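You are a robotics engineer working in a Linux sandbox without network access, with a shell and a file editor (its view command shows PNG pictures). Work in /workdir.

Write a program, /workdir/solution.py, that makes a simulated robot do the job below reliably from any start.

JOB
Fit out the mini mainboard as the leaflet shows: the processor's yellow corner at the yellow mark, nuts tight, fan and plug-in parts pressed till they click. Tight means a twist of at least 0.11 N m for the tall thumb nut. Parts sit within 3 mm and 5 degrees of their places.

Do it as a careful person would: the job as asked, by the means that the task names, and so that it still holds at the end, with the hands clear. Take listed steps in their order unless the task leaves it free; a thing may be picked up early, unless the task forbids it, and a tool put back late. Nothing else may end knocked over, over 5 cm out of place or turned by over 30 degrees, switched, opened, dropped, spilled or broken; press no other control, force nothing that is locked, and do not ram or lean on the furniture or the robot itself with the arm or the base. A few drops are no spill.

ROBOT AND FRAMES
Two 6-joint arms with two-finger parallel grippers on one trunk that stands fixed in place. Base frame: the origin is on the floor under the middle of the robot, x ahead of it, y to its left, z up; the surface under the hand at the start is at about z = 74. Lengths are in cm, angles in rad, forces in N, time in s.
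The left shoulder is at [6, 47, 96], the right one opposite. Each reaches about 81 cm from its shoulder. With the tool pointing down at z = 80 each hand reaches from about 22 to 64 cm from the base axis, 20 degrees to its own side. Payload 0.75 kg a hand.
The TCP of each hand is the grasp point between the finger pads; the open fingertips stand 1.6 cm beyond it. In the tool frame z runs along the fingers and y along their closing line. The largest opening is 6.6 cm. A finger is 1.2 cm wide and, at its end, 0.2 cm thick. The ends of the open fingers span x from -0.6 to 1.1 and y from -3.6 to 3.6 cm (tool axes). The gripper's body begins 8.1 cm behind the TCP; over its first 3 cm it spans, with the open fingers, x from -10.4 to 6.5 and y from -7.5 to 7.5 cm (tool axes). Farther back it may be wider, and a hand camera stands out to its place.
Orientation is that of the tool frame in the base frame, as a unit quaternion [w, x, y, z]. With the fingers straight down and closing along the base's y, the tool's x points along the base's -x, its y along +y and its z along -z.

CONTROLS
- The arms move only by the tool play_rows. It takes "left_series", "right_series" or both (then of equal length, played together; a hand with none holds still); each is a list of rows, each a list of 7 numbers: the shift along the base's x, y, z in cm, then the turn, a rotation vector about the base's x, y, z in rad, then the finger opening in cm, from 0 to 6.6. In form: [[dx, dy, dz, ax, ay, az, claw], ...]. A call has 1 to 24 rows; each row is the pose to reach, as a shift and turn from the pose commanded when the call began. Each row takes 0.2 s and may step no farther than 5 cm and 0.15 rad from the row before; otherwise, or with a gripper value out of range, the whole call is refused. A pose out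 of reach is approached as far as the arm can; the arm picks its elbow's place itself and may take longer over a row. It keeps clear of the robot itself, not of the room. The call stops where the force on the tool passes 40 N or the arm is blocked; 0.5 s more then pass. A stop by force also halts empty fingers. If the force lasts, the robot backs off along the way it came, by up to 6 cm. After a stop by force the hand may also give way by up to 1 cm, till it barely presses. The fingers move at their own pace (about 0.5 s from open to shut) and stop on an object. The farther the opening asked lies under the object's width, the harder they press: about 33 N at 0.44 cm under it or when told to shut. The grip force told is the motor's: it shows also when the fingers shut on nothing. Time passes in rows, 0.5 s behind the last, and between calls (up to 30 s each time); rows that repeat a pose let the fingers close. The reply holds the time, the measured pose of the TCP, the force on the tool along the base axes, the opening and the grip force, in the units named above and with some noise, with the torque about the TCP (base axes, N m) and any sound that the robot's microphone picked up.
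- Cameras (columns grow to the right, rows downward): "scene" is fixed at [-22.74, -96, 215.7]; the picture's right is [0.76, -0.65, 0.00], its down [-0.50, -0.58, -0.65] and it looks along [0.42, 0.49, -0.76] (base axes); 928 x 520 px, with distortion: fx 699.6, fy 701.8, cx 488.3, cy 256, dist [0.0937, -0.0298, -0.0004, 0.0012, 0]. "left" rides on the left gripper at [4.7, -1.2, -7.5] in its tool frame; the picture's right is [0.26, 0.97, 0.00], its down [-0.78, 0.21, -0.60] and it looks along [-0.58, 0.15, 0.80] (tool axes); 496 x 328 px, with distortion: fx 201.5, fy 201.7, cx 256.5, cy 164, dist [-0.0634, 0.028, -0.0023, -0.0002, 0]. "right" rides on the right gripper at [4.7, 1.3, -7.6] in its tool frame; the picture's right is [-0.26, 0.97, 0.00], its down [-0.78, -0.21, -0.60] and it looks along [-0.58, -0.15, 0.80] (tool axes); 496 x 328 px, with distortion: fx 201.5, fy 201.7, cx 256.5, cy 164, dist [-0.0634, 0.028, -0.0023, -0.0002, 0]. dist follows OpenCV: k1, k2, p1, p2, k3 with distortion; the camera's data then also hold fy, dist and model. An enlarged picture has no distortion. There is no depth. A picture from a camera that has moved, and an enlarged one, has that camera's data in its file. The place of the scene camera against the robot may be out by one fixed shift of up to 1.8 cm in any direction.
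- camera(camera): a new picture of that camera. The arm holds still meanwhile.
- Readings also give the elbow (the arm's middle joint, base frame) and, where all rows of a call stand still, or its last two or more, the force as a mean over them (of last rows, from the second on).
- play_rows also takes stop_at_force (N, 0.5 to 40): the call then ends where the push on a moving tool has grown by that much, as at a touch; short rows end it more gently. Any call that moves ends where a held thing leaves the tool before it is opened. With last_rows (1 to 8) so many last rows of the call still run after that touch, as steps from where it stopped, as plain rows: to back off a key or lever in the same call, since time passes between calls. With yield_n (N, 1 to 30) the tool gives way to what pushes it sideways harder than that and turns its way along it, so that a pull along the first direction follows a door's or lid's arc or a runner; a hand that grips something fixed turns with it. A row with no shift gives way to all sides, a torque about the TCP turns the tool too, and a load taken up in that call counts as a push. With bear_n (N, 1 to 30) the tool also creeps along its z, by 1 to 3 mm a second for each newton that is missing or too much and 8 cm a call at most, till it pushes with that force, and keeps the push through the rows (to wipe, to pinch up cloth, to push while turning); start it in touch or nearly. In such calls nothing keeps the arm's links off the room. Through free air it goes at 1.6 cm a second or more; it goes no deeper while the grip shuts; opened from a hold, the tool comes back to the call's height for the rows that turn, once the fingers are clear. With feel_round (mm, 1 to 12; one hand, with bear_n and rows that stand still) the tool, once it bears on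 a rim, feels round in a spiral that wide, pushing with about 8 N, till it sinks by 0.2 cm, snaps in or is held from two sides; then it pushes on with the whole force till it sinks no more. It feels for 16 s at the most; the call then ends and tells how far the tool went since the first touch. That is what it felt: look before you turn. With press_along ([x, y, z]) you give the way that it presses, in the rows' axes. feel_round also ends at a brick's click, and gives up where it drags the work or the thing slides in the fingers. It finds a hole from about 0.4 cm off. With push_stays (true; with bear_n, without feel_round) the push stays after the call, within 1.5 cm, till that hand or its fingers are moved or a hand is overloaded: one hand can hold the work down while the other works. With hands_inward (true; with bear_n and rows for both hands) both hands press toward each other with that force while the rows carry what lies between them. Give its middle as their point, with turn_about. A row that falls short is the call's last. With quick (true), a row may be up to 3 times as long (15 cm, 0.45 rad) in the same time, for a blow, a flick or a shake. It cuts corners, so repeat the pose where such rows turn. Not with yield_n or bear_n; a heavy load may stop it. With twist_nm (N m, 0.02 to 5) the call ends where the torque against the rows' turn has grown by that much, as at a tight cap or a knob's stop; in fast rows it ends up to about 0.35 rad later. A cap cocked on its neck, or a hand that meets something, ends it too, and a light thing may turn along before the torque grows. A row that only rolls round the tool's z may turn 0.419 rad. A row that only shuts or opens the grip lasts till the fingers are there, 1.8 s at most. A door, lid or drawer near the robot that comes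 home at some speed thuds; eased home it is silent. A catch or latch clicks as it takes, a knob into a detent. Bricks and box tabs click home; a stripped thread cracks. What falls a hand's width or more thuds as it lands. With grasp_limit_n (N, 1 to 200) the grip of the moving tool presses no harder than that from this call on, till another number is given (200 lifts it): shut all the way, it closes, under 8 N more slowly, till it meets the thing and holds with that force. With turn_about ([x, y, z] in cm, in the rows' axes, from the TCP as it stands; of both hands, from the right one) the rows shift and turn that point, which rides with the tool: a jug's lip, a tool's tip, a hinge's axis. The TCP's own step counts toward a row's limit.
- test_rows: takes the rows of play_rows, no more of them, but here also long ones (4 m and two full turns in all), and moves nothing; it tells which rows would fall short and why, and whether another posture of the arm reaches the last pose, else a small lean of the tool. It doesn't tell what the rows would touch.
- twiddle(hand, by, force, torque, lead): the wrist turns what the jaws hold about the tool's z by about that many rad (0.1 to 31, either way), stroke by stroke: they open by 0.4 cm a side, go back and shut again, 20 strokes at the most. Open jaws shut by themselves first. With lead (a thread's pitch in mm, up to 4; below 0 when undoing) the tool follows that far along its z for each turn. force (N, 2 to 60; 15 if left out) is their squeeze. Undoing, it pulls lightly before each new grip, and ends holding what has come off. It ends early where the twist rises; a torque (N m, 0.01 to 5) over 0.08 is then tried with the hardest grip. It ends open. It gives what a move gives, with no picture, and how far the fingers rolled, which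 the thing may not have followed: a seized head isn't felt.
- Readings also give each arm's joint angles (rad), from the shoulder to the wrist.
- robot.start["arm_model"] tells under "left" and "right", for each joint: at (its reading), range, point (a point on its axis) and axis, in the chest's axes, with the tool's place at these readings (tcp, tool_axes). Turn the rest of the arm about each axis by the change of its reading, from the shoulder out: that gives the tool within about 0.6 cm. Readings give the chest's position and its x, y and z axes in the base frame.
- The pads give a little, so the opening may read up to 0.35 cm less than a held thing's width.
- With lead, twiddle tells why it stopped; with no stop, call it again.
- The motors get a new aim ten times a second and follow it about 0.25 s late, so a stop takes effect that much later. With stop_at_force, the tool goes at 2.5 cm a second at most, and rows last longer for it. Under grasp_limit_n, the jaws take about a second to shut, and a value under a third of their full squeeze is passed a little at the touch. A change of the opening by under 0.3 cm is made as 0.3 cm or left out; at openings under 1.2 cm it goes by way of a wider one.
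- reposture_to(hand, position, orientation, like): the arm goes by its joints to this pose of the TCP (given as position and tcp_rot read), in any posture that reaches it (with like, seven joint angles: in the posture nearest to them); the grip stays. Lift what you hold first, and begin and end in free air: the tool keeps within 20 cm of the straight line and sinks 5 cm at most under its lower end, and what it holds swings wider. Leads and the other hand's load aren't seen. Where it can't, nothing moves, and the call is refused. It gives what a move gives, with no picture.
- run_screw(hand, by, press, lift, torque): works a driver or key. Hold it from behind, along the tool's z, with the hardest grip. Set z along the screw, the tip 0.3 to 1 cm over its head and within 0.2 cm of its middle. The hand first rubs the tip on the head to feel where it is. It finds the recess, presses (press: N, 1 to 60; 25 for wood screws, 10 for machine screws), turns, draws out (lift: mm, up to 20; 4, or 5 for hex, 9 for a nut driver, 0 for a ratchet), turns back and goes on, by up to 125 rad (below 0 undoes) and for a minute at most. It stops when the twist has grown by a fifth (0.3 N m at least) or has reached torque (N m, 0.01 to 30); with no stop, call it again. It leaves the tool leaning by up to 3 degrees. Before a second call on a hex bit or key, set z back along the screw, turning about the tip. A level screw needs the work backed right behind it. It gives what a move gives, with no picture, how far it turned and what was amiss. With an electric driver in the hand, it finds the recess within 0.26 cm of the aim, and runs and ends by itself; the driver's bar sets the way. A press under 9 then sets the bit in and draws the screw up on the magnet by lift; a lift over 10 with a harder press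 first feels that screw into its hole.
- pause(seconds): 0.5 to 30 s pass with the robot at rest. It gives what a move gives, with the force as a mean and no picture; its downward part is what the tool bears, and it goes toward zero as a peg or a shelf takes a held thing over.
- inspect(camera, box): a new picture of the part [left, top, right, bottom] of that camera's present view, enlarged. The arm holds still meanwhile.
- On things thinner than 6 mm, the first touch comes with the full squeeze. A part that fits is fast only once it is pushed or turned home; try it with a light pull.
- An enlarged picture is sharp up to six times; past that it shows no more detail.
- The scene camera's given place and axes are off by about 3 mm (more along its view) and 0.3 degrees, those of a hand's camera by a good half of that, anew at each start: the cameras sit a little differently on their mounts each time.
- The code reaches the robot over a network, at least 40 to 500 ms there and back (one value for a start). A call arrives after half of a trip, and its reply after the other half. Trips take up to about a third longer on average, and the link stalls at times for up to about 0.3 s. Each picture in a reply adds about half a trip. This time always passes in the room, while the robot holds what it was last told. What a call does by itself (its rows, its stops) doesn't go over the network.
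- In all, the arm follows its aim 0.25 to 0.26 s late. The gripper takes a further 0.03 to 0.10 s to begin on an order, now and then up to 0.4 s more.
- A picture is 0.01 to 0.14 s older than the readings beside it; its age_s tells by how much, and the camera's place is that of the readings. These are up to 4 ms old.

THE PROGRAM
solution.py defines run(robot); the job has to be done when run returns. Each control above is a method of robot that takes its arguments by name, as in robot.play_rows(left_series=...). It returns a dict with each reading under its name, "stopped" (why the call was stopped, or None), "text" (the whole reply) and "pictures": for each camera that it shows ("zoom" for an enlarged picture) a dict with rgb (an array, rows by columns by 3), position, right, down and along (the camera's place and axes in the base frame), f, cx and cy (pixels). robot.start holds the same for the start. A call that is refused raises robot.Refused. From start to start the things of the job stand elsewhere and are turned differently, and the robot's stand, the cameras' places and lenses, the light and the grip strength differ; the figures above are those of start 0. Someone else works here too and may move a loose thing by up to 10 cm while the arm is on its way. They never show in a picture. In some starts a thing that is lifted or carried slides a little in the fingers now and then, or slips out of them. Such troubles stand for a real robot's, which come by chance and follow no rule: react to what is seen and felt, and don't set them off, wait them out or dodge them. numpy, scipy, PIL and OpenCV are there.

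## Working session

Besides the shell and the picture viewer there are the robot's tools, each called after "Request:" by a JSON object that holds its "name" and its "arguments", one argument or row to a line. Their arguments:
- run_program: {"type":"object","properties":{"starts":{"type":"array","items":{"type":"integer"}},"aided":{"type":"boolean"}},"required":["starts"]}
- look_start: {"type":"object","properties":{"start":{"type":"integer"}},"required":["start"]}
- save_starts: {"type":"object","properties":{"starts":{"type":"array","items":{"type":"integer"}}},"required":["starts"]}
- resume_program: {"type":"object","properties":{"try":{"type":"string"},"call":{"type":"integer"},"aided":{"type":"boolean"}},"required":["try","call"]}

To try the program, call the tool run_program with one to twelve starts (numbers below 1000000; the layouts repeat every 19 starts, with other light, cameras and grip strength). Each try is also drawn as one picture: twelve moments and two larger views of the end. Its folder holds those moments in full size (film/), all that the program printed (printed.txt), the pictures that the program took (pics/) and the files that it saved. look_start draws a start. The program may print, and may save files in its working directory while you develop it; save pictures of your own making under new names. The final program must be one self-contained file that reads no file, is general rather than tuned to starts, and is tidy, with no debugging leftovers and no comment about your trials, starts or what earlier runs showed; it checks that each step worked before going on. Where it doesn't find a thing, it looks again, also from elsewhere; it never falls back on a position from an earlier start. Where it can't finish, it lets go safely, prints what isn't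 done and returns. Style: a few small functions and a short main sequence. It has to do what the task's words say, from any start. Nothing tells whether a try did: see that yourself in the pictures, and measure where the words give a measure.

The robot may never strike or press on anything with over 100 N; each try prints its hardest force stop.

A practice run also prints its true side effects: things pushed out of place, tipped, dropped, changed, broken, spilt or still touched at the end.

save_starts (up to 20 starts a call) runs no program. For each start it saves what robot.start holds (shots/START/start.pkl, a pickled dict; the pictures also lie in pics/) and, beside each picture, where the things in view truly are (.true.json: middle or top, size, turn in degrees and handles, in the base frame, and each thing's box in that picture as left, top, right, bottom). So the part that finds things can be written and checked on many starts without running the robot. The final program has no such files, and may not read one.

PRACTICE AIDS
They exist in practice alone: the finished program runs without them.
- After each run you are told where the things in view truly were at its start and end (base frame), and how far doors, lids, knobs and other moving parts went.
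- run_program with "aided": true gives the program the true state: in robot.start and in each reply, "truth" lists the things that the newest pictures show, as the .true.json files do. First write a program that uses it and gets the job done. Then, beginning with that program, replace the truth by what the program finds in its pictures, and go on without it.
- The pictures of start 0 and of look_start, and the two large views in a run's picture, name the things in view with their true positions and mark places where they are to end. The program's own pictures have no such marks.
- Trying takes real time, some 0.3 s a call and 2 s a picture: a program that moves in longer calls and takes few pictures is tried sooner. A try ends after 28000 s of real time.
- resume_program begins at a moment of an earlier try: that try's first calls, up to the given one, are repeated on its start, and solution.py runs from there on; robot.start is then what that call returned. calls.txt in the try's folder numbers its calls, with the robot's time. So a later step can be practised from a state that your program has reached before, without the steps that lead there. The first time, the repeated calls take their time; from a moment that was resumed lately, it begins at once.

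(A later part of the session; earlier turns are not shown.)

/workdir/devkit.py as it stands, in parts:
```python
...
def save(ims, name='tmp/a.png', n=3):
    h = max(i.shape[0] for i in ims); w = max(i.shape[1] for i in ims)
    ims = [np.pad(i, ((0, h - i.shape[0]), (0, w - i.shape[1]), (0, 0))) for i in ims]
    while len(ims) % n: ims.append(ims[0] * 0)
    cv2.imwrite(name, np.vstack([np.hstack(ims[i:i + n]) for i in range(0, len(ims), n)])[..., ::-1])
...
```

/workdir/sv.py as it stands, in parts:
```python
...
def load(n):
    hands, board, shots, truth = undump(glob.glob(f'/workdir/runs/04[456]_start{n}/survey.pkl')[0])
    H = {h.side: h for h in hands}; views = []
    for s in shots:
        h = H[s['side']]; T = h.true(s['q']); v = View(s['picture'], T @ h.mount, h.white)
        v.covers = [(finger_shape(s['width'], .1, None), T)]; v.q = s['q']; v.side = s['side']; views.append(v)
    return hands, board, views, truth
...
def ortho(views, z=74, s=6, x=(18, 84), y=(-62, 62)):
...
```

```bash
cd /workdir && cat src/5_calibrate.py src/6_find.py devkit.py ecal.py e23.py
```

```text
def bench_grey(rgb):
    pixels = rgb.reshape(-1, 3).astype(float)
    grey = (np.ptp(pixels, axis=1) < .22 * pixels.max(1)) & (pixels.max(1) > 80) & (pixels.max(1) < 215)
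    return np.median(pixels[grey], 0)


def fit_mount(hand):
    """Finds the camera's true place on the gripper from the fingers, at three openings."""
    views, sky = [], ([box(0, 0, 900, 900, 30, 31, (1, 1, 1), (1, 1, 1))], np.eye(4))
    for opening in (1.5, 4, OPEN):
        hand.grip(opening)
        view = hand.look(apply(hand.pose, np.array([[0, y, z] for y in (-4.2, 4.2) for z in (-2.5, 2.5)])))
        view.T, view.covers, view.shape = hand.given_mount, [], finger_shape(hand.width)
        views.append(view)
    T, share = fit(None, np.eye(4), np.array([.2, .2, .2, .004, .004, .004]), views, [sky], rounds=4)
    hand.mount = inv(T) @ hand.given_mount
    return share


def fit_offsets(hands, sightings, board):
    """Finds the joint offsets of the arms and the board's pose that explain all sightings of the board."""
    def place(x):
        return nudged(board, np.r_[x[0], x[1], 0, 0, 0, x[2]])

    def misfit(x):
        rows = [x[:3] / (5, 5, .2), x[3:] / .04]
        for hand, q, seen in sightings:
            tool = forward(hand.side, q + x[3:].reshape(-1, 6)[hands.index(hand)])
            rows.append(offset(tool, place(x) @ inv(seen)) / (.06, .06, .06, .004, .004, .004))
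        return np.concatenate(rows)

    x = least_squares(misfit, np.zeros(3 + 6 * len(hands)), loss='soft_l1', f_scale=3).x
    for hand, offsets in zip(hands, x[3:].reshape(-1, 6)):
        hand.offsets = offsets
    return place(x), misfit(x)[3 + 6 * len(hands):].reshape(-1, 6)


class Backdrop:
    """Knows where a view differs from the things that have been found so far."""

    def __init__(self, view, scene):
        self.view, self.shape = view, tuple((view.size[::-1] + 2) // 3)
        self.pixels = grid(*map(np.arange, self.shape)).reshape(-1, 2)[:, ::-1] * 3.
        self.far, self.expected = np.full(len(self.pixels), np.inf), np.full((len(self.pixels), 3), np.nan)
        self.add([*scene, *view.covers])
        bare = (self.expected == 1).all(1)
        if bare.sum() > 500:
            view.rgb /= np.median(view.rgb[::3, ::3].reshape(-1, 3)[bare], 0)
        light = np.log(view.rgb.mean(2) + .15)
        ripple = cv2.GaussianBlur(light, (0, 0), .7) - cv2.GaussianBlur(light, (0, 0), 2)
        self.rough = cv2.GaussianBlur(ripple ** 2, (0, 0), 1.5)[::3, ::3].ravel() / .06 ** 2
        self.seen = cv2.GaussianBlur(view.rgb, (0, 0), .7)[::3, ::3].reshape(-1, 3)

    def add(self, scene):
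        for solids, T in scene:
            if len(solids) < 3 or self.view.shows(corners(solids, T)).any():
                far, colour, _ = trace(self.view, self.pixels, [(solids, T)])
                nearer = far < self.far
                self.far[nearer], self.expected[nearer] = far[nearer], colour[nearer]

    def seek(self, solids):
        """Rates each pixel by how much better the colours of a thing would explain it."""
        palette = {shade for s in solids if s.colour
                   for shade in (s.colour, s.sides or s.colour, tuple(np.minimum(np.add(s.colour, .4), 1.5)))}
        striking = self.rough + (np.maximum(self.seen.mean(1) - 1.2, 0) / .25) ** 2
        odd = np.minimum(mismatch(self.seen, self.expected) + striking * (self.expected == 1).all(1), 1)
        some = odd > .15
        miss = np.min([mismatch(self.seen[some], np.array(colour)) for colour in palette], 0)
        self.gain = np.where(np.isnan(odd), np.nan, -.3)
        self.gain[some] = odd[some] - np.minimum(1.5 * miss, 1.1) - .25


def vote(backdrops, points):
    """The mean rating of the points over all views that show them."""
    total, count = np.zeros(points.shape[:-1]), np.full(points.shape[:-1], .3)
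    for b in backdrops:
        shown = b.view.shows(points)
        column, row = np.rint(b.view.project(points[shown]) / 3).astype(int).T
        cell = row * b.shape[1] + column
        clear = np.isfinite(b.gain[cell]) & (np.linalg.norm(points[shown] - b.view.T[:3, 3], axis=1) < b.far[cell] + 1)
        total[shown] += np.where(clear, b.gain[cell], 0)
        count[shown] += clear
    return total / count


def resting(solids, turn=(0, 0, 0), height=0):
    """The pose of a thing that is turned like this and has its middle over the origin."""
    T = pose(turn=turn)
    return shifted(T, [*-middle(solids, T)[:2], height - corners(solids, T)[:, 2].min()])


def guesses(backdrops, solids, rests, seed):
    """Slides the thing's silhouette about the seed in every way it may lie. Gives the likeliest poses."""
    view = max((b.view for b in backdrops), key=lambda v: v.sharpness(seed))
    size = np.ptp(corners(solids), axis=0).max()
    steps = np.linspace(-1, 1, 11) * (.8 + .2 * size)
    shifts = grid(steps, steps, [0]).reshape(-1, 1, 3)
    disc = np.random.default_rng(0).uniform(-.75, .75, (1200, 2)) * size * view.f / np.linalg.norm(seed - view.T[:3, 3])
    found = []
    for rest in rests:
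        T = shifted(rest, seed * (1, 1, 0) + Z * TABLE)
        pixels = view.project(middle(solids, T)) + disc
        far = trace(view, pixels, [(solids, T)])[0]
        hit = np.flatnonzero(np.isfinite(far))
        points = view.T[:3, 3] + view.rays(pixels[hit[:70]]) * far[hit[:70], None]
        worth = vote(backdrops, points + shifts).mean(1) * len(hit)
        found.append((worth.max(), shifted(T, shifts[worth.argmax(), 0])))
    return [T for worth, T in sorted(found, key=lambda f: -f[0]) if worth > 0]


def best_views(views, point, count=3):
    return sorted((view for view in views if view.sharpness(point) > 0), key=lambda v: -v.sharpness(point))[:count]


def find(backdrops, solids, rests, area, scene, loose=0.):
    """Looks for one more thing of a shape. Gives the share of its edges that were found, and its pose."""
    for b in backdrops:
        b.seek(solids)
    points = area + Z * middle(solids, rests[0])[2]
    size = np.sort(np.ptp(corners(solids), axis=0))
    heat = cv2.GaussianBlur(np.maximum(vote(backdrops, points), 0), (0, 0), size[1] * .3 / CELL)
    best = 0, None
    for _ in range(4):
        seed = points.reshape(-1, 3)[heat.argmax()]
        if heat.max() < .05 or best[0] > .75:
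            break
        heat[np.linalg.norm(points - seed, axis=-1) < .6 * size[2] + .5] = 0
        near = [b for b in backdrops if b.view.shows(seed + size[2] * .3 * np.array([X, -X, Y, -Y])).any()]
        for T in guesses(near, solids, rests, seed)[:4]:
            doubt = spread_about(T, pose(middle(solids, T)), np.array([.25, .25, .05 + loose]) + .03 * size[2] * (1 - Z),
                                 np.array([.005 + loose / 2] * 2 + [.1]))
            T, share = fit(solids, T, doubt, best_views([b.view for b in near], middle(solids, T)), scene, 5)
            best = max(best, (share, T), key=lambda f: f[0])
    return best


CELL = .4
import pickle as _pk, sys as _sys, time as _time, os as _os, re as _re
np.set_printoptions(suppress=True, linewidth=200, precision=2)
NAMES = {'green mainboard': 'board', 'processor': 'processor', 'low cooler': 'cooler', 'orange spacer': 'spacer', 'tall thumb nut': 'nut',
         'red memory module': 'memory', 'small fan': 'fan', 'blue drive': 'drive', 'gold heat sink': 'heat sink', 'purple radio module': 'radio', 'memory rest': 'memory rack'}
class Proxy:
    def __init__(s, robot, n=0):
        s.r, s.n, s.start, s.Refused, s.truth, s.log = robot, n, robot.start, robot.Refused, robot.start.get('truth'), []
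    def __getattr__(s, name):
        f = getattr(s.r, name)
        def call(**kw):
            r = f(**kw); s.n += 1
            if r.get('truth'): s.truth = r['truth']
            s.log.append((s.n, name, kw, {k: v for k, v in r.items() if k != 'pictures'}))
            return r
        return call
def extra(reply):
    return ' | '.join(l for l in reply['text'].split('\n') if not _re.match(r'(left_|right_|chest |time)', l) and l.strip())[:400]
def true_pose(t):
    return pose([*t['centre'][:2], t['foot_top_z'][0]], Z * np.radians(t['yaw']))
def truth_of(robot, kind):
    return [t for t in robot.truth if NAMES.get(t['name']) == kind]
def draw(view, solids, T, around=(), s=1, im=None, col=(255, 0, 255)):
    if im is None: im = cv2.resize(np.clip(view.rgb * 150, 0, 255).astype('uint8'), None, fx=s, fy=s, interpolation=cv2.INTER_CUBIC)
    rows, px, ac, a, b = outline(view, solids, T, around)
    for p in (px + .5) * s - .5: cv2.circle(im, (int(p[0] * 16), int(p[1] * 16)), 10, col, -1, cv2.LINE_AA, 4)
    return im
def save(ims, name='tmp/a.png', n=3):
    h = max(i.shape[0] for i in ims); w = max(i.shape[1] for i in ims)
    ims = [np.pad(i, ((0, h - i.shape[0]), (0, w - i.shape[1]), (0, 0))) for i in ims]
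    while len(ims) % n: ims.append(ims[0] * 0)
    cv2.imwrite(name, np.vstack([np.hstack(ims[i:i + n]) for i in range(0, len(ims), n)])[..., ::-1])
def raw(view): return np.clip(view.rgb * 150, 0, 255).astype('uint8')
class _P(_pk.Pickler):
    def persistent_id(s, o):
        if isinstance(o, Proxy): return 'robot'
        if isinstance(o, type) and globals().get(o.__name__) is o and o.__module__ == Proxy.__module__: return o.__name__
class _U(_pk.Unpickler):
    robot = None
    def persistent_load(s, i): return s.robot if i == 'robot' else globals()[i]
def dump(o, name):
    with open(name, 'wb') as f: _P(f).dump(o)
def undump(name, robot=None):
    u = _U(open(name, 'rb')); u.robot = robot; return u.load()
def aimed(hand, target, yaw, lean, dist):
    T = upright((0, 0, 0), yaw, lean); eye = T @ hand.mount
    look = unit(eye[:3, 2] - .3 * eye[:3, 1])
    return shifted(T, target - look * dist - eye[:3, 3])
def calibrate(robot):
    hands = [Hand(robot, s) for s in ('left', 'right')]
    board = true_pose(truth_of(robot, 'board')[0]); sightings = []
    park = {h: upright([36, 34 * np.sign(SHOULDERS[h.side][1]), 92]) for h in hands}
    for h in hands: h.swing(park[h])
    for h in hands:
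        h.white = bench_grey(h.look().rgb * h.white); sh = fit_mount(h); print(h.side, 'white', h.white, 'fingers', round(sh, 2), offset(h.given_mount, h.mount) * [1, 1, 1, 57, 57, 57])
        az = np.arctan2(*(board[:3, 3] - SHOULDERS[h.side])[1::-1]); first = True
        for dyaw, lean, dist in ((0, .2, 27), (.7, .1, 24), (-.7, .1, 24), (-.5, .3, 20), (.4, .3, 20), (0, 0, 19), (1.3, -.1, 21), (-1.3, -.1, 21)):
            T = aimed(h, board[:3, 3] + Z, az + dyaw, lean, dist)
            T[2, 3] = max(T[2, 3], 83)
            while h.joints(T)[1] > 1.05: T = shifted(T, [-np.cos(az), -np.sin(az), 0])
            h.swing(T); v = h.look(corners(BOARD[:1], board))
            n = len([s for s in sightings if s[0] is h])
            B, sh = fit(BOARD, board, spread_about(board, h.pose, *((.9, .05), (.4, .02))[n > 1]), [v], [(BENCH[0], board)], rounds=6)
            if sh > .5: sightings.append((h, v.q, inv(h.pose) @ B))
            board, res = fit_offsets(hands, sightings, board); print(round(sh, 2), end=' ')
        h.swing(park[h])
    print('\nboard', board[:3, 3], [np.degrees(h.offsets) for h in hands]); print(np.sqrt((res ** 2).mean(0)) * [.6, .6, .6, 4, 4, 4], 'mm mrad')
    return hands, board, park, sightings
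SURVEY = [(20, .15), (27, .2), (33, .28), (38, .42), (42, .6)]
def survey_pose(hand, x, lean): return upright([x, 30 * hand.sign, 108], 0, lean) @ pose(turn=Z * .26 * hand.sign)
def run(robot):
    robot = Proxy(robot); shots = []; truth = {}
    def gather():
        for t in robot.truth: truth[t['name'], tuple(t['centre'])] = t
    def keep(v, h): shots.append(dict(side=h.side, q=v.q, width=h.width, picture=dict(rgb=np.rint(v.rgb * h.white).astype('uint8'), f=v.f, cx=v.centre[0] + .5, cy=v.centre[1] + .5))); gather()
    gather()
    hands = [Hand(robot, s) for s in ('left', 'right')]
    for h in hands: h.swing(survey_pose(h, *SURVEY[0]))
    for h in hands:
        h.grip(1.2)
        for k, p in enumerate(SURVEY):
            if k: h.go(survey_pose(h, *p), 4.5)
            for c, s in (((0, 0), 1), ((0, 0), .4), ((.3, 0), .4), ((.6, 0), .4)): keep(h.snap(c, s), h)
        h.go(survey_pose(h, *SURVEY[1]), 4.5)
    board = true_pose([t for t in truth.values() if 'mainboard' in t['name']][0]); sightings = []
    for h in hands:
        h.white = bench_grey(shots[6 if h.sign > 0 else 26]['picture']['rgb']); sh = fit_mount(h)
        az = np.arctan2(*(board[:3, 3] - SHOULDERS[h.side])[1::-1])
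        for dyaw, lean, dist in ((0, .2, 27), (.7, .1, 24), (-.7, .1, 24), (-.5, .3, 20), (.4, .3, 20), (0, 0, 19), (1.3, -.1, 21), (-1.3, -.1, 21)):
            T = aimed(h, board[:3, 3] + Z, az + dyaw, lean, dist)
            T[2, 3] = max(T[2, 3], 84)
            while h.joints(T)[1] > 1.05: T = shifted(T, [-np.cos(az), -np.sin(az), 0])
            h.swing(T); n = len([s for s in sightings if s[0] is h])
            v = h.look(corners(BOARD[:1], board) if n else board[:3, 3] + 16 * np.array([X, Y, -X, -Y]))
            B, sh = fit(BOARD, board, spread_about(board, h.pose, *((.9, .05), (.4, .02))[n > 1]), [v], [BENCH], rounds=6)
            if sh > .5: sightings.append((h, v.q, inv(h.pose) @ B))
            board, res = fit_offsets(hands, sightings, board); keep(v, h)
        h.swing(survey_pose(h, *SURVEY[1]))
    dump((hands, board, shots, list(truth.values())), 'survey.pkl')
```

```bash
cd /workdir && cat ekit.py sv.py t32.py t34.py
```

```text
IMS = []
def settle(h, T, tol=.08, tries=5, back=.8):
    bias = np.zeros(3)
    for k in range(tries):
        h.go(shifted(T, bias), .5); e = h.pose[:3, 3] - T[:3, 3]
        if np.abs(e).max() < tol or k == tries - 1: break
        bias = bias - e * .5; h.go(shifted(T, bias + Z * back))
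    return e, k
def grasp(yaw, lean, low, top):
    """tool pose in the part's frame"""
    F = upright((0, 0, 0), yaw, lean); tip = low + .5 * abs(np.sin(lean))
    at = np.r_[F[:2, 2] / np.cos(lean) * (top - tip) / 2, tip]
    return shifted(F, at - F[:3, 2] * 1.44) @ inv(FINGERS)
def reachable(h, T):
    q = h.joints(T); return q[1] < 1.15 and q[2] > .35 and abs(q[3]) < 2.5 and .2 < q[4] < 2.1 and abs(q[5]) < 2.95
def choose(h, poses, yaws, low, top, leans=(0, .15, .3, .45, .6)):
    best = None
    for lean in leans:
        for sg in (1, -1):
            for yaw in yaws:
                G = grasp(yaw, lean * sg, low, top)
                if all(reachable(h, P @ G) and reachable(h, shifted(P @ G, Z * 5)) for P in poses):
                    c = lean + .02 * sum(abs(h.joints(P @ G)[5]) for P in poses)
                    if best is None or c < best[0]: best = c, G, yaw, lean * sg
    print('grasp', best[2:]); return best[1]
def sight(h, shape, T, spread, around=(), rounds=4, frame=None, covers=(), show=True):
    v = h.look(corners(shape, T) if frame is None else frame); v.covers += covers
    if callable(spread): spread = spread()
    T2, sh = fit(shape, T, spread, [v], around, rounds)
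    if show: IMS.append(draw(v, shape, T2, around))
    return T2, sh
def hide(shape, grow=1.04): return [Solid(s.middle + (s.corners - s.middle) * grow) for s in shape]
def pick(h, kind, P, G, opening, limit=200):
    S = SHAPES[kind]; h.opening = opening
    h.swing(shifted(P @ G, Z * 9)); h.grip(min(opening + 2, OPEN)); h.go(shifted(P @ G, Z * 3))
    P2, sh = sight(h, S, P, np.array([.4, .4, .05, .003, .003, .03]), [BENCH], 5); print('seen', round(sh, 2), offset(P, P2) * [1, 1, 1, 57, 57, 57])
    if kind in ('spacer', 'nut'): P2 = pose(P2[:3, 3], P[:3, :3])
    h.grip(opening); h.go(shifted(P2 @ G, Z * 1.5), 1); print('settle', settle(h, P2 @ G))
    h.grip(0, grasp_limit_n=limit); held = inv(h.pose) @ P2; print('width', h.width, h.reply[h.side + '_grasp_force'])
    h.go(shifted(P2 @ G, Z * 6), 1.5)
    return measure(h, kind, held, [BENCH])
def measure(h, kind, held, around, spread=(.12, .1, .1, .02, .04, .02)):
    S = SHAPES[kind]; v = h.look(corners(S, h.pose @ held)); P = h.pose @ held
    A = pose((0, 0, 1), np.eye(3)); R = inv(held)[:3, :3]; M = np.zeros((6, 6)); M[:3, :3] = R; M[3:, 3:] = R
    M[:3, 3:] = np.cross(apply(inv(held), Z * 1.2), R.T).T
    P2, sh = fit(S, P, M * spread, [v], around, 4); IMS.append(draw(v, S, P2, around))
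    new = inv(h.pose) @ P2; print('held', round(sh, 2), 'moved', (new[:3, 3] - held[:3, 3]), Rotation.from_matrix(new[:3, :3] @ held[:3, :3].T).as_rotvec() * 57)
    return new
def board_near(h, board, spot, held=(), placed=()):
    frame = apply(board, spot + np.array([[i * 4.5, j * 4.5, 0] for i, j in CORNERS]))
    B, sh = sight(h, BOARD, board, lambda: spread_about(board, h.pose, .15, .006), [(BENCH[0], board), *placed], 4, frame, list(held))
    print('board', round(sh, 2), apply(inv(board) @ B, spot) - spot, offset(board, B)[3:] * 57); return B
def where(h, held, goal): return offset(goal, h.pose @ held) * [10, 10, 10, 57, 57, 57]
def jac(h):
    T = h.true(h.q); return np.array([np.r_[(U[:3, 3] - T[:3, 3]) / 100, Rotation.from_matrix(U[:3, :3] @ T[:3, :3].T).as_rotvec()] / 1e-5 for U in (h.true(h.q + d) for d in np.eye(6) * 1e-5)])
REC = []
def rec(h):
    r = h.reply; REC.append((inverse(h.side, h.aim) - h.q, jac(h) @ np.r_[h.force, r[h.side + '_torque']], h.q))
def axes(h, T):
    r = unit((T[:3, 3] - WRIST * T[:3, 2] - SHOULDERS[h.side]) * (1, 1, 0)); return np.array([r, np.cross(Z, r), Z])
def line_up(h, T, tol=.025, tries=8):
    A = axes(h, T); bias = 0; h.go(T, .5)
    for k in range(tries):
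        e = A[1] @ (h.pose[:3, 3] - T[:3, 3])
        if abs(e) < tol: break
        if k: bias -= .4 * e
        h.play([h.joints(shifted(T, A[1] * bias + (A[1] + Z) * .6 * f)) for f in [1, 1, *np.linspace(1, 0, 6)[1:]]])
    return k
def sounds(h): return [l for l in h.reply['text'].split('\n') if 'sound' in l.lower() or 'click' in l.lower()] or ''
def down(h, T, steps=3):
    """like go, but keeps the joints that only turn the arm's plane where they are"""
    q0, q1 = h.wanted.copy(), h.joints(T); q1[[0, 3, 5]] = q0[[0, 3, 5]] = h.q[[0, 3, 5]]
    return h.play([q0 + (q1 - q0) * (k + 1) / steps for k in range(steps)])
KJ = np.array([200, 200, 235, 45, 105, 25.])
def push(h, F, rows=3):
    T = forward(h.side, h.q + lag(h.q, 0 * h.q) + jac(h)[:, :3] @ F / KJ); d = offset(h.aim, T)
    return h.send([nudged(h.aim, d * min(1, (k + 1) / 2)) for k in range(rows + 1)])
def heard(h): return [l for l in h.reply['text'].split('\n') if 'heard' in l]
def watch_pose(h, target):
    way = unit((target - SHOULDERS[h.side]) * (1, 1, 0))
    return aimed(h, target, np.arctan2(way[1], way[0]), .6, 37)
BODY = [box(5.25, 0, 1.5, 3, -9.2, -6.8), box(0, 0, 2.6, 7.5, -10.5, -8.1), box(-4, 0, 6.5, 5, -14, -10.5), box(0, 0, 3, 4, -24, -10.5)]
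class W: pass
def mounted(w): return [(S, w.board @ T) for S, T in w.mounted]
def register(h, w, frames, covers):
    views = [h.look(f) for f in frames]
    for v in views: v.covers += covers
    B, sh = fit(BOARD, w.board, spread_about(w.board, h.pose, .15, .008), views, [(BENCH[0], w.board), *mounted(w)], 4)
    for v in views: del v.covers[1:]
    return views, B, sh
def relate(h, o, w, kind, held, goal, show=True):
    S = SHAPES[kind]; P = h.pose @ held
    near = np.vstack([corners(S, P), corners(S, w.board @ goal)])
    wide = apply(w.board, goal[:3, 3] + np.array([[i * 6, j * 6, 0] for i, j in CORNERS]))
    own, B, sh = register(h, w, (wide, near), [(hide(S, 1.1), P)]); d = apply(inv(w.board) @ B, goal[:3, 3]) - goal[:3, 3]; w.board = B
    P = h.pose @ held; gripper = [(finger_shape(h.width, .06, None), h.pose), (BODY, h.pose)]
    far, B2, sh2 = register(o, w, (wide, near), [(hide(S, 1.1), P), *gripper])
    for v in far: v.T = B @ inv(B2) @ v.T; v.covers += gripper
    R = inv(held)[:3, :3]; M = np.zeros((6, 6)); M[:3, :3] = R; M[3:, 3:] = R; M[:3, 3:] = np.cross(apply(inv(held), Z * 1.2), R.T).T
    around = [(BOARD, B), (BENCH[0], B), *mounted(w)]
    P2, sh3 = fit(S, P, M * (.15, .06, .15, .012, .04, .012), [own[1], far[1]], around, 4); new = inv(h.pose) @ P2
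    if show: IMS.extend([draw(own[1], S, P2, around), draw(far[1], S, P2, around), draw(far[0], BOARD, B, [(BENCH[0], B), (hide(S), P2), *mounted(w)])])
    print('relate', np.round([sh, sh2, sh3], 2), 'board', d, 'held', new[:3, 3] - held[:3, 3], Rotation.from_matrix(new[:3, :3] @ held[:3, :3].T).as_rotvec() * 57)
    return new
def carry(h, o, w, held, goal, above, park):
    T = w.board @ goal @ inv(held)
    h.go(shifted(h.pose, Z * 5)); h.swing(shifted(T, Z * (above + 5))); o.swing(watch_pose(o, apply(w.board, goal[:3, 3]))); h.go(shifted(T, Z * above), 1)
def pecks(h, o, w, kind, held, goal, top, inside, tries=8):
    """top: height of the rim over the seat; inside: counts as in below this"""
    rng = np.random.default_rng(1)
    for k in range(tries):
        if k % 3 == 0:
            if k: h.go(shifted(w.board @ goal @ inv(held), Z * (top + 1)))
            held = relate(h, o, w, kind, held, goal, k == 0)
        G = w.board @ goal; T = G @ inv(held); A = axes(h, T)
        err = lambda: A @ ((h.pose @ held)[:3, 3] - G[:3, 3]) * 10
        T = shifted(T, rng.normal(size=2) @ A[:2] * .04 * (k % 3 > 0))
        n = line_up(h, shifted(T, Z * (top + .45) - A[0] * .13), .03); a = err()
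        down(h, shifted(T, Z * (inside - .2) + A[0] * .03), 4); print('  peck', n, a, err(), where(h, held, G)[3:], A @ h.force, heard(h))
        if err()[2] < inside * 10: return held
    print('FAILED'); return held
def press(h, w, held, goal, forces):
    G = w.board @ goal
    for f in forces:
        push(h, -Z * f); print('  press', f, where(h, held, G), h.force, heard(h), (inverse(h.side, h.aim) - h.q) * 1000, jac(h) @ np.r_[h.force, h.reply[h.side + '_torque']], h.reply['stopped'] or '')
        if heard(h) or h.reply['stopped']: break
    push(h, -Z * 0)
def release(h, w, kind, goal, opening, up=4):
    h.grip(opening); h.wanted = h.q; h.go(shifted(h.pose, Z * up), 1.5); w.mounted.append((SHAPES[kind], goal))
def command(h): return inverse(h.side, h.aim)
def drive(h, qs): return h.send([forward(h.side, q) for q in qs])
def slopes(h, held):
    T = h.pose @ held
    return np.array([np.r_[U[:3, 3] - T[:3, 3], Rotation.from_matrix(U[:3, :3] @ T[:3, :3].T).as_rotvec()[2]] for U in (h.true(h.q + d) @ held for d in np.eye(6) * 1e-5)]).T * 1e5
def steer(h, held, G):
    T = h.pose @ held; e = np.r_[G[:3, 3] - T[:3, 3], Rotation.from_matrix(G[:3, :3] @ T[:3, :3].T).as_rotvec()[2]]
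    d = np.zeros(6); d[[1, 3, 4, 5]] = np.linalg.solve(slopes(h, held)[:, [1, 3, 4, 5]], e); return d
WR = np.array([0, 0, 0, 1, 1, 1.])
def fine(h, held, G, reach, tol=.02, tries=6):
    bias = np.zeros(6)
    for k in range(tries):
        d = steer(h, held, G) * WR; e = slopes(h, held) @ d; print('     fine', k, e[:2] * 10, round(e[3] * reach * 10, 2), d[3:] * 1000)
        if max(np.linalg.norm(e[:2]), abs(e[3]) * reach) < tol: break
        if k: bias += .7 * d
        q = h.q + d; c = np.where(WR, q + lag(q, WR) + bias, command(h))
        drive(h, [c - WR * .02 * f for f in (1, 1, .66, .33, 0)])
def pecks2(h, o, w, kind, held, goal, top, inside, reach, tries=4):
    for k in range(tries):
        if k % 2 == 0:
            if k: h.wanted = h.q; h.go(shifted(w.board @ goal @ inv(held), Z * (top + 1)))
            held = relate(h, o, w, kind, held, goal, k == 0)
        G = w.board @ goal; T = G @ inv(held); A = axes(h, T); rimG = shifted(G, Z * (inside + .1))
        err = lambda: where(h, held, G)
        q = h.joints(rimG @ inv(held)); q[1] -= (top - inside + .4) / -slopes(h, held)[2, 1]
        h.wanted = h.q; h.go(h.true(q), .5); fine(h, held, rimG, reach); a = err()
        c = command(h); q = h.q + steer(h, held, shifted(rimG, -Z * .3)); end = c.copy(); end[1] = q[1] + lag(q, np.ones(6))[1]; c[1] = h.q[1] + lag(q, np.ones(6))[1]
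        drive(h, [c + (end - c) * f for f in (.25, .5, .75, 1)]); print('  peck', a, err(), A @ h.force, heard(h))
        if err()[2] < inside * 10: return held
    print('FAILED'); return held
def tuck(h, o, w, kind, held, goal, top, inside, half, drop, tries=3):
    for k in range(tries):
        if k: h.wanted = h.q; h.go(shifted(w.board @ goal @ inv(held), Z * (top + 1)))
        held = relate(h, o, w, kind, held, goal, k == 0)
        G = w.board @ goal; A = axes(h, G @ inv(held)); s = np.sign(A[0] @ G[:3, :2]) * (np.array(drop) > 0)
        tilt = s * drop / (2 * np.array(half)); at = lambda along, z, f: G @ pose((*(s * along), z), f * np.array([-tilt[1], tilt[0], 0])) @ inv(held)
        err = lambda: where(h, held, G)
        h.go(at(-.17, top + .6, 1), .5); a = err(); h.go(at(-.17, top - .25, 1), .25); b = err(); f1 = h.force
        h.go(at(.17, top - .3, 1), .08); c = err(); f2 = h.force; peek(h, o, w, held, goal); h.go(at(.05, inside - .3, 0), .15)
        if k == 0: peek(h, o, w, held, goal)
        print('  tuck', s, '\n    ', a, '\n    ', b, f1, '\n    ', c, f2, '\n    ', err(), h.force, heard(h))
        press(h, w, held, goal, [8, 14, 18, 22, 26, 30, 34]); peek(h, o, w, held, goal); save(IMS[-6:], 'o.png', 2)
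        new = relate(h, o, w, kind, held, goal); print(where(h, new, w.board @ goal)); return held
def peek(h, o, w, held, goal):
    for e in (-6.6, 6.6):
        v = o.look(apply(w.board @ goal, np.array([[i * .5, e + j * .5, .6] for i, j in CORNERS]))); IMS.append(np.clip(raw(v).astype(float) ** .6 * 10, 0, 255).astype('uint8'))
exec(open('/workdir/core.py').read()); exec(open('/workdir/devkit.py').read())
import glob
def load(n):
    hands, board, shots, truth = undump(glob.glob(f'/workdir/runs/04[456]_start{n}/survey.pkl')[0])
    H = {h.side: h for h in hands}; views = []
    for s in shots:
        h = H[s['side']]; T = h.true(s['q']); v = View(s['picture'], T @ h.mount, h.white)
        v.covers = [(finger_shape(s['width'], .1, None), T)]; v.q = s['q']; v.side = s['side']; views.append(v)
    return hands, board, views, truth
def free_mask(v):
    m = np.ones(v.rgb.shape[:2], np.uint8)
    for S, T in v.covers:
        for s in S:
            p = apply(T, s.corners); c = apply(inv(v.T), p)
            cv2.fillConvexPoly(m, cv2.convexHull(np.clip(v.project(p), -3000, 3000).astype(np.int32)), 0)
    return m
def ortho(views, z=74, s=6, x=(18, 84), y=(-62, 62)):
    gx, gy = np.meshgrid(np.arange(x[1], x[0], -1 / s), np.arange(y[1], y[0], -1 / s), indexing='ij'); P = np.stack([gx, gy, gx * 0 + z], -1)
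    out = np.zeros(P.shape, np.float32); best = np.zeros(P.shape[:2])
    for v in views:
        px = v.project(P).astype(np.float32); ok = v.inside(px, 2) & (apply(inv(v.T), P)[..., 2] > 1)
        ok &= cv2.remap(free_mask(v), px, None, cv2.INTER_NEAREST) > 0
        d = P - v.T[:3, 3]; w = ok * v.f * (-unit(d)[..., 2]) ** 2 / np.linalg.norm(d, axis=-1)
        out = np.where((w > best)[..., None], v.colours(px), out); best = np.maximum(best, w)
    return np.clip(out * 150, 0, 255).astype('uint8')
def crop(v, p, r, size=400):
    c = v.project(np.array(p, float)); s = r * v.f / np.linalg.norm(p - v.T[:3, 3])
    M = np.array([[2 * s / size, 0, c[0] - s], [0, 2 * s / size, c[1] - s]])
    return cv2.warpAffine(raw(v), M, (size, size), flags=cv2.INTER_CUBIC | cv2.WARP_INVERSE_MAP)
def seeing(views, p, margin=15):
    p = np.array(p, float); out = []
    for v in views:
        px = v.project(p)
        if v.inside(px, margin) and apply(inv(v.T), p)[2] > 1 and (margin < 0 or free_mask(v)[int(px[1]), int(px[0])]): out.append((-v.f / np.linalg.norm(p - v.T[:3, 3]), len(out), v))
    return [o[2] for o in sorted(out)]
exec(open('sv.py').read())
src=open('dv.py').read(); exec(src[src.index('def shape_fit'):])
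from scipy.ndimage import map_coordinates
def greyness(views, P):
    tot = np.zeros(P.shape[:2]); cnt = tot + 1e-6
    for v in views:
        px = v.project(P); ok = v.inside(px, 2) & (cv2.remap(free_mask(v), px.astype(np.float32), None, cv2.INTER_NEAREST) > 0)
        tot += ok * np.exp(-mismatch(v.colours(px), np.ones(3)) * 2); cnt += ok
    return tot / cnt
def find_table(views):
    gx, gy = np.meshgrid(np.arange(10, 90, .25), np.arange(-80, 80, .25), indexing='ij'); P = np.stack([gx, gy, gx * 0 + 74], -1)
    g = greyness(views, P)
    e = np.array([(0, y, 1, 0) for y in np.linspace(-47, 47, 30)] + [(x, s * 49.2, 0, -s) for x in np.linspace(2, 20, 10) for s in (-1, 1)])
    best = []
    H = np.stack(np.meshgrid(np.arange(15, 45, .25), np.arange(-22, 22, .25)), -1).reshape(-1, 1, 2)
    for yaw in np.arange(-.04, .041, .01):
        R = spin(Z, yaw)[:2, :2]; s = 0
        for d in (-2, -.5, .5, 2):
            p = np.rint((H + (e[:, :2] + d * e[:, 2:]) @ R.T - (10, -80)) * 4).astype(int); s = s + np.sign(d) * g[p[..., 0], p[..., 1]].mean(1)
        best.append((s.max(), yaw, H[s.argmax(), 0]))
    s, yaw, at = max(best, key=lambda b: b[0]); return pose((*at, 74), Z * yaw), s
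def leaflet(P):
    return [Solid([(x, s * P['w'], z) for s in (-1, 1) for x, z in ((0, 0), (P['top'], P['h']), (P['back'], 0))], (1.4, 1.38, 1.35), (1.38, 1.36, 1.33))]
P = dict(w=20.9, top=18.5, h=29, back=18.6)
res = {}
for n in range(19, 38):
    hands, board, views, truth = load(n); views = views[:24]
    T, s = find_table(views); L = T @ pose((30.7, 0, 0))
    L, sh = fit(leaflet(P), L, np.array([1.5, 2.5, 0, 0, 0, .03]), views[::4], [BENCH], 5)
    L, sh2 = fit(leaflet(P), L, np.array([.5, .5, 0, 0, 0, .01]), views, [BENCH], 4)
    print(n, T[:2, 3], round(offset(np.eye(4), T)[5], 3), round(s, 2), offset(T, L)[[0, 1, 5]] * [1, 1, 57], round(sh, 2), round(sh2, 2), 'board', offset(L, board)[:2])
    res[n] = T, L
    if n in (19, 22, 29): save([draw(v, leaflet(P), L, [BENCH]) for v in (views[k] for k in (4, 8, 9, 16, 20, 23))], f'tmp/l{n}.png', 3)
dump(res, 'tmp/tl.pkl')
save([cv2.imread(f'tmp/l{n}.png')[..., ::-1] for n in (19, 29)], 'tmp/a.png', 1)
exec(open('sv.py').read())
import sys, time
res = undump('tmp/tl.pkl')
def turns(n, fold=1): return [pose(turn=Z * 2 * np.pi / fold * k / n) for k in range(n)]
def rests_of(kind):
    S = SHAPES[kind]
    if kind == 'nut': return [Y_ @ resting(S, Y * np.pi / 2) for Y_ in turns(20)] + [resting(S, height=.74)]
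    if kind == 'spacer': return [resting(S)]
    h = {'memory': .6, 'processor': 1.4}.get(kind, 0)
    n, fold = {'memory': (18, 2), 'drive': (16, 2), 'radio': (12, 2), 'fan': (6, 4), 'cooler': (16, 2), 'heat sink': (12, 2), 'processor': (24, 1), 'memory rack': (16, 2), 'peg rack': (24, 2), 'stand': (6, 4)}[kind]
    return [Y_ @ resting(S, height=h) for Y_ in turns(n, fold)]
for n in map(int, sys.argv[1:]):
    hands, board, views, truth = load(n); views = views[:24]; T, L = res[n]; t0 = time.time()
    scene = [([box(24.6, 0, 23.4, 48, -1, 0, (1, 1, 1))], T), ([Solid(s.corners * (1.03, 1.03, 1) - X * .2) for s in SHAPES['leaflet']], L), (BOARD, board)]
    B = [Backdrop(v, scene) for v in views]; area = apply(T, grid(np.arange(0, 49, CELL), np.arange(-49, 49, CELL), [0])[:, :, 0]); out = []
    for kind in ['memory'] * 2 + ['memory rack', 'peg rack', 'drive', 'radio', 'fan', 'cooler', 'processor', 'stand', 'heat sink'] + ['spacer'] * 4 + ['nut'] * 4:
        S = SHAPES[kind]; sh, P = find(B, S, rests_of(kind), area, scene, .4 * (kind == 'nut'))
        if P is None: out.append(f'{kind} NONE'); continue
        scene.append((S, P)); [b.add(scene[-1:]) for b in B]
        tr = [t for t in truth if NAMES.get(t['name']) == kind]; e = ''
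        if tr:
            t = min(tr, key=lambda t: np.linalg.norm(t['centre'] - middle(S, P))); d = np.linalg.norm(t['centre'] - middle(S, P))
            fold = {'fan': 90, 'processor': 360}.get(kind, 180); a = 0 if kind in ('spacer', 'nut') else (np.degrees(offset(true_pose(t), P)[5]) + fold / 2) % fold - fold / 2
            e = f' !!{d:.1f}/{a:.0f}' if d > 1 or abs(a) > 5 else ''
        out.append(f'{kind[:3]} {sh * 100:.0f}{e}')
    print(n, round(time.time() - t0), ', '.join(out), flush=True)
    dump(scene, f'tmp/scene{n}.pkl')
```

```bash
cd /workdir && cat e17.py e19.py && sed -i 's/04\[456\]_start/04[4567]_start/' sv.py && cat > t35.py <<'EOF'
exec(open('sv.py').read())
ims=[]
for n in (38,39,46,50):
    hands, board, views, truth = load(n); ims.append(ortho(views[:40], s=6))
save(ims,'tmp/a.png',2)
EOF
python3 t35.py
```

```text
def run(robot):
    robot = Proxy(robot, 268)
    (L, R), w, park, n, G, goal = undump('/workdir/runs/030_start4/state.pkl', robot); h, o = R, L
    S = SHAPES['nut']; P = w.board @ goal @ pose(Z * .45)
    def height():
        views, B, sh = register(o, w, [apply(w.board, goal[:3, 3] + np.array([[i * 6, j * 6, 0] for i, j in CORNERS])), corners(S, P)], [(hide(S, 1.1), P), (finger_shape(h.width, .06, None), h.pose)])
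        views[1].covers += [(finger_shape(h.width, .06, None), h.pose)]
        U, sh = fit(S, B @ goal @ pose(Z * .2), np.array([.03, .03, .2, .02, .02, 0]), views[1:], [(BOARD, B), (BENCH[0], B), *mounted(w)], 4)
        IMS.append(draw(views[1], S, U, [(BOARD, B), *mounted(w)])); print('   height', round(sh, 2), round(offset(B @ goal, U)[2] * 10, 2), 'board', offset(w.board, B)[[0,1,5]] * [10,10,57])
    err = lambda: (h.pose[:3, 3] - (P @ G)[:3, 3]) * 10
    def roll(by, step=.4, still=0, **how):
        n = int(abs(by) / step) + 1; h.send([h.aim @ pose(turn=Z * by * min(k + 1, n) / n) for k in range(n + still)], **how)
        if h.reply['stopped']: h.aim = h.read
        return f"q6 {h.q[5]:.3f} lag {(inverse(h.side, h.aim) - h.q)[5] * 1000:.0f} tq {h.reply['right_torque'][2]} {h.reply['stopped']} {h.reply.get('heard')} err {err()} w {h.width} g {h.reply['right_grasp_force']}"
    h.go(shifted(h.pose, Z * 6)); az = np.arctan2(*(P[:3, 3] - SHOULDERS[h.side])[1::-1]); N = pose(P[:3, 3]); sunk = 0
    for k, (lean, half, step) in enumerate([(-.5, 1.1, .14)] * 3 + [(-.5, 1.1, .07)] * 2 + [(-.75, .8, .14)] * 3 + [(-.25, 1.2, .14)] * 3):
        at = lambda a: shifted(N, -Z * sunk) @ grasp(az + np.pi + a, lean, 2.4, 3.3) if 0 else shifted(N, -Z * sunk) @ grasp(az + a, -lean, 2.4, 3.3)
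        if k in (0, 5, 8):
            h.grip(3.2); h.go(shifted(h.pose, Z * 4)); h.swing(shifted(at(half), Z * 4)); h.go(shifted(at(half), Z * 1.5)); print('settle', settle(h, at(half), .1), h.q)
        h.grip(0, grasp_limit_n=200); out = []
        angles = np.linspace(half, -half, int(2 * half / step) + 2)
        for part in np.array_split(angles[1:], 4 if k % 3 == 0 else 1):
            h.play([h.joints(at(a)) for a in part]); out.append(f"{(h.pose[:3, 3] - at(part[-1])[:3, 3]) * 10} F {h.force} tq {h.reply['right_torque'][2]} w {h.width} {h.reply['stopped'] or ''}")
        sunk += 2 * half * .07 / 6.283
        h.grip(3.2); h.play([h.joints(at(a)) for a in np.linspace(-half, half, int(2 * half / .14) + 2)[1:]])
        print(k, lean, '\n   '.join(out), '\n   back', (h.pose[:3, 3] - at(half)[:3, 3]) * 10, round(h.reply['time']))
        if k in (2, 4, 7, 10): height()
    save(IMS, 'o.png', 2)
def tip_press(h, w, goal, top, G):
    T = w.board @ goal @ G; tip = apply(FINGERS, Z * 1.44)
    low = 0.5 * np.sqrt(1 - T[2, 2] ** 2); edge = apply(T, tip) - unit(T[:3, 0]) * .5 * np.sign(T[2, 0]) * (abs(T[2, 0]) > .05)
    T = shifted(T, apply(w.board @ goal, Z * top) - edge)
    h.go(shifted(T, Z * 1.5), 1); h.grip(0); print('tip', line_up(h, shifted(T, Z * .7), .06), offset(T, h.pose) * 10); down(h, shifted(T, Z * .05))
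    for f in (8, 14, 20, 26, 32, 38):
        push(h, -Z * f, 2); print('  press', f, (h.pose[:3, 3] - T[:3, 3]) * 10, h.force, heard(h), (inverse(h.side, h.aim) - h.q) * 1000, h.reply['stopped'] or '')
        if heard(h) or h.reply['stopped']: break
    push(h, 0 * Z); h.wanted = h.q; h.go(shifted(h.pose, Z * 4))
def run(robot):
    robot = Proxy(robot, 337)
    (L, R), w, park, n = undump('/workdir/runs/036_start4/state.pkl', robot); h, o = R, L; two = np.array([0, np.pi])
    for at, x in (((36.1, -8.6), SLOTS[0]), ((36.4, -12.8), SLOTS[1])):
        P = pose((*at, 74.6), Z * np.radians(-85)); goal = pose((x, .8, 1.5)); kind = 'memory'
        G = choose(h, [P, w.board @ goal], two + np.pi / 2, 1.9, 3.1)
        o.swing(park[o]); held = pick(h, kind, P, G, 1.8)
        carry(h, o, w, held, goal, 1.8, park)
        held = tuck(h, o, w, kind, held, goal, .55, .35, (.1, 6.65), (0, .4)); release(h, w, kind, goal, 1.4, 2.5)
        if not any('snap' in l[3].get('text', '') for l in robot.log[-25:]): tip_press(h, w, goal, 3.3, G)
    print('call', robot.n)
    save([i for k, i in enumerate(IMS)], 'o.png', 4); IMS.clear()
```

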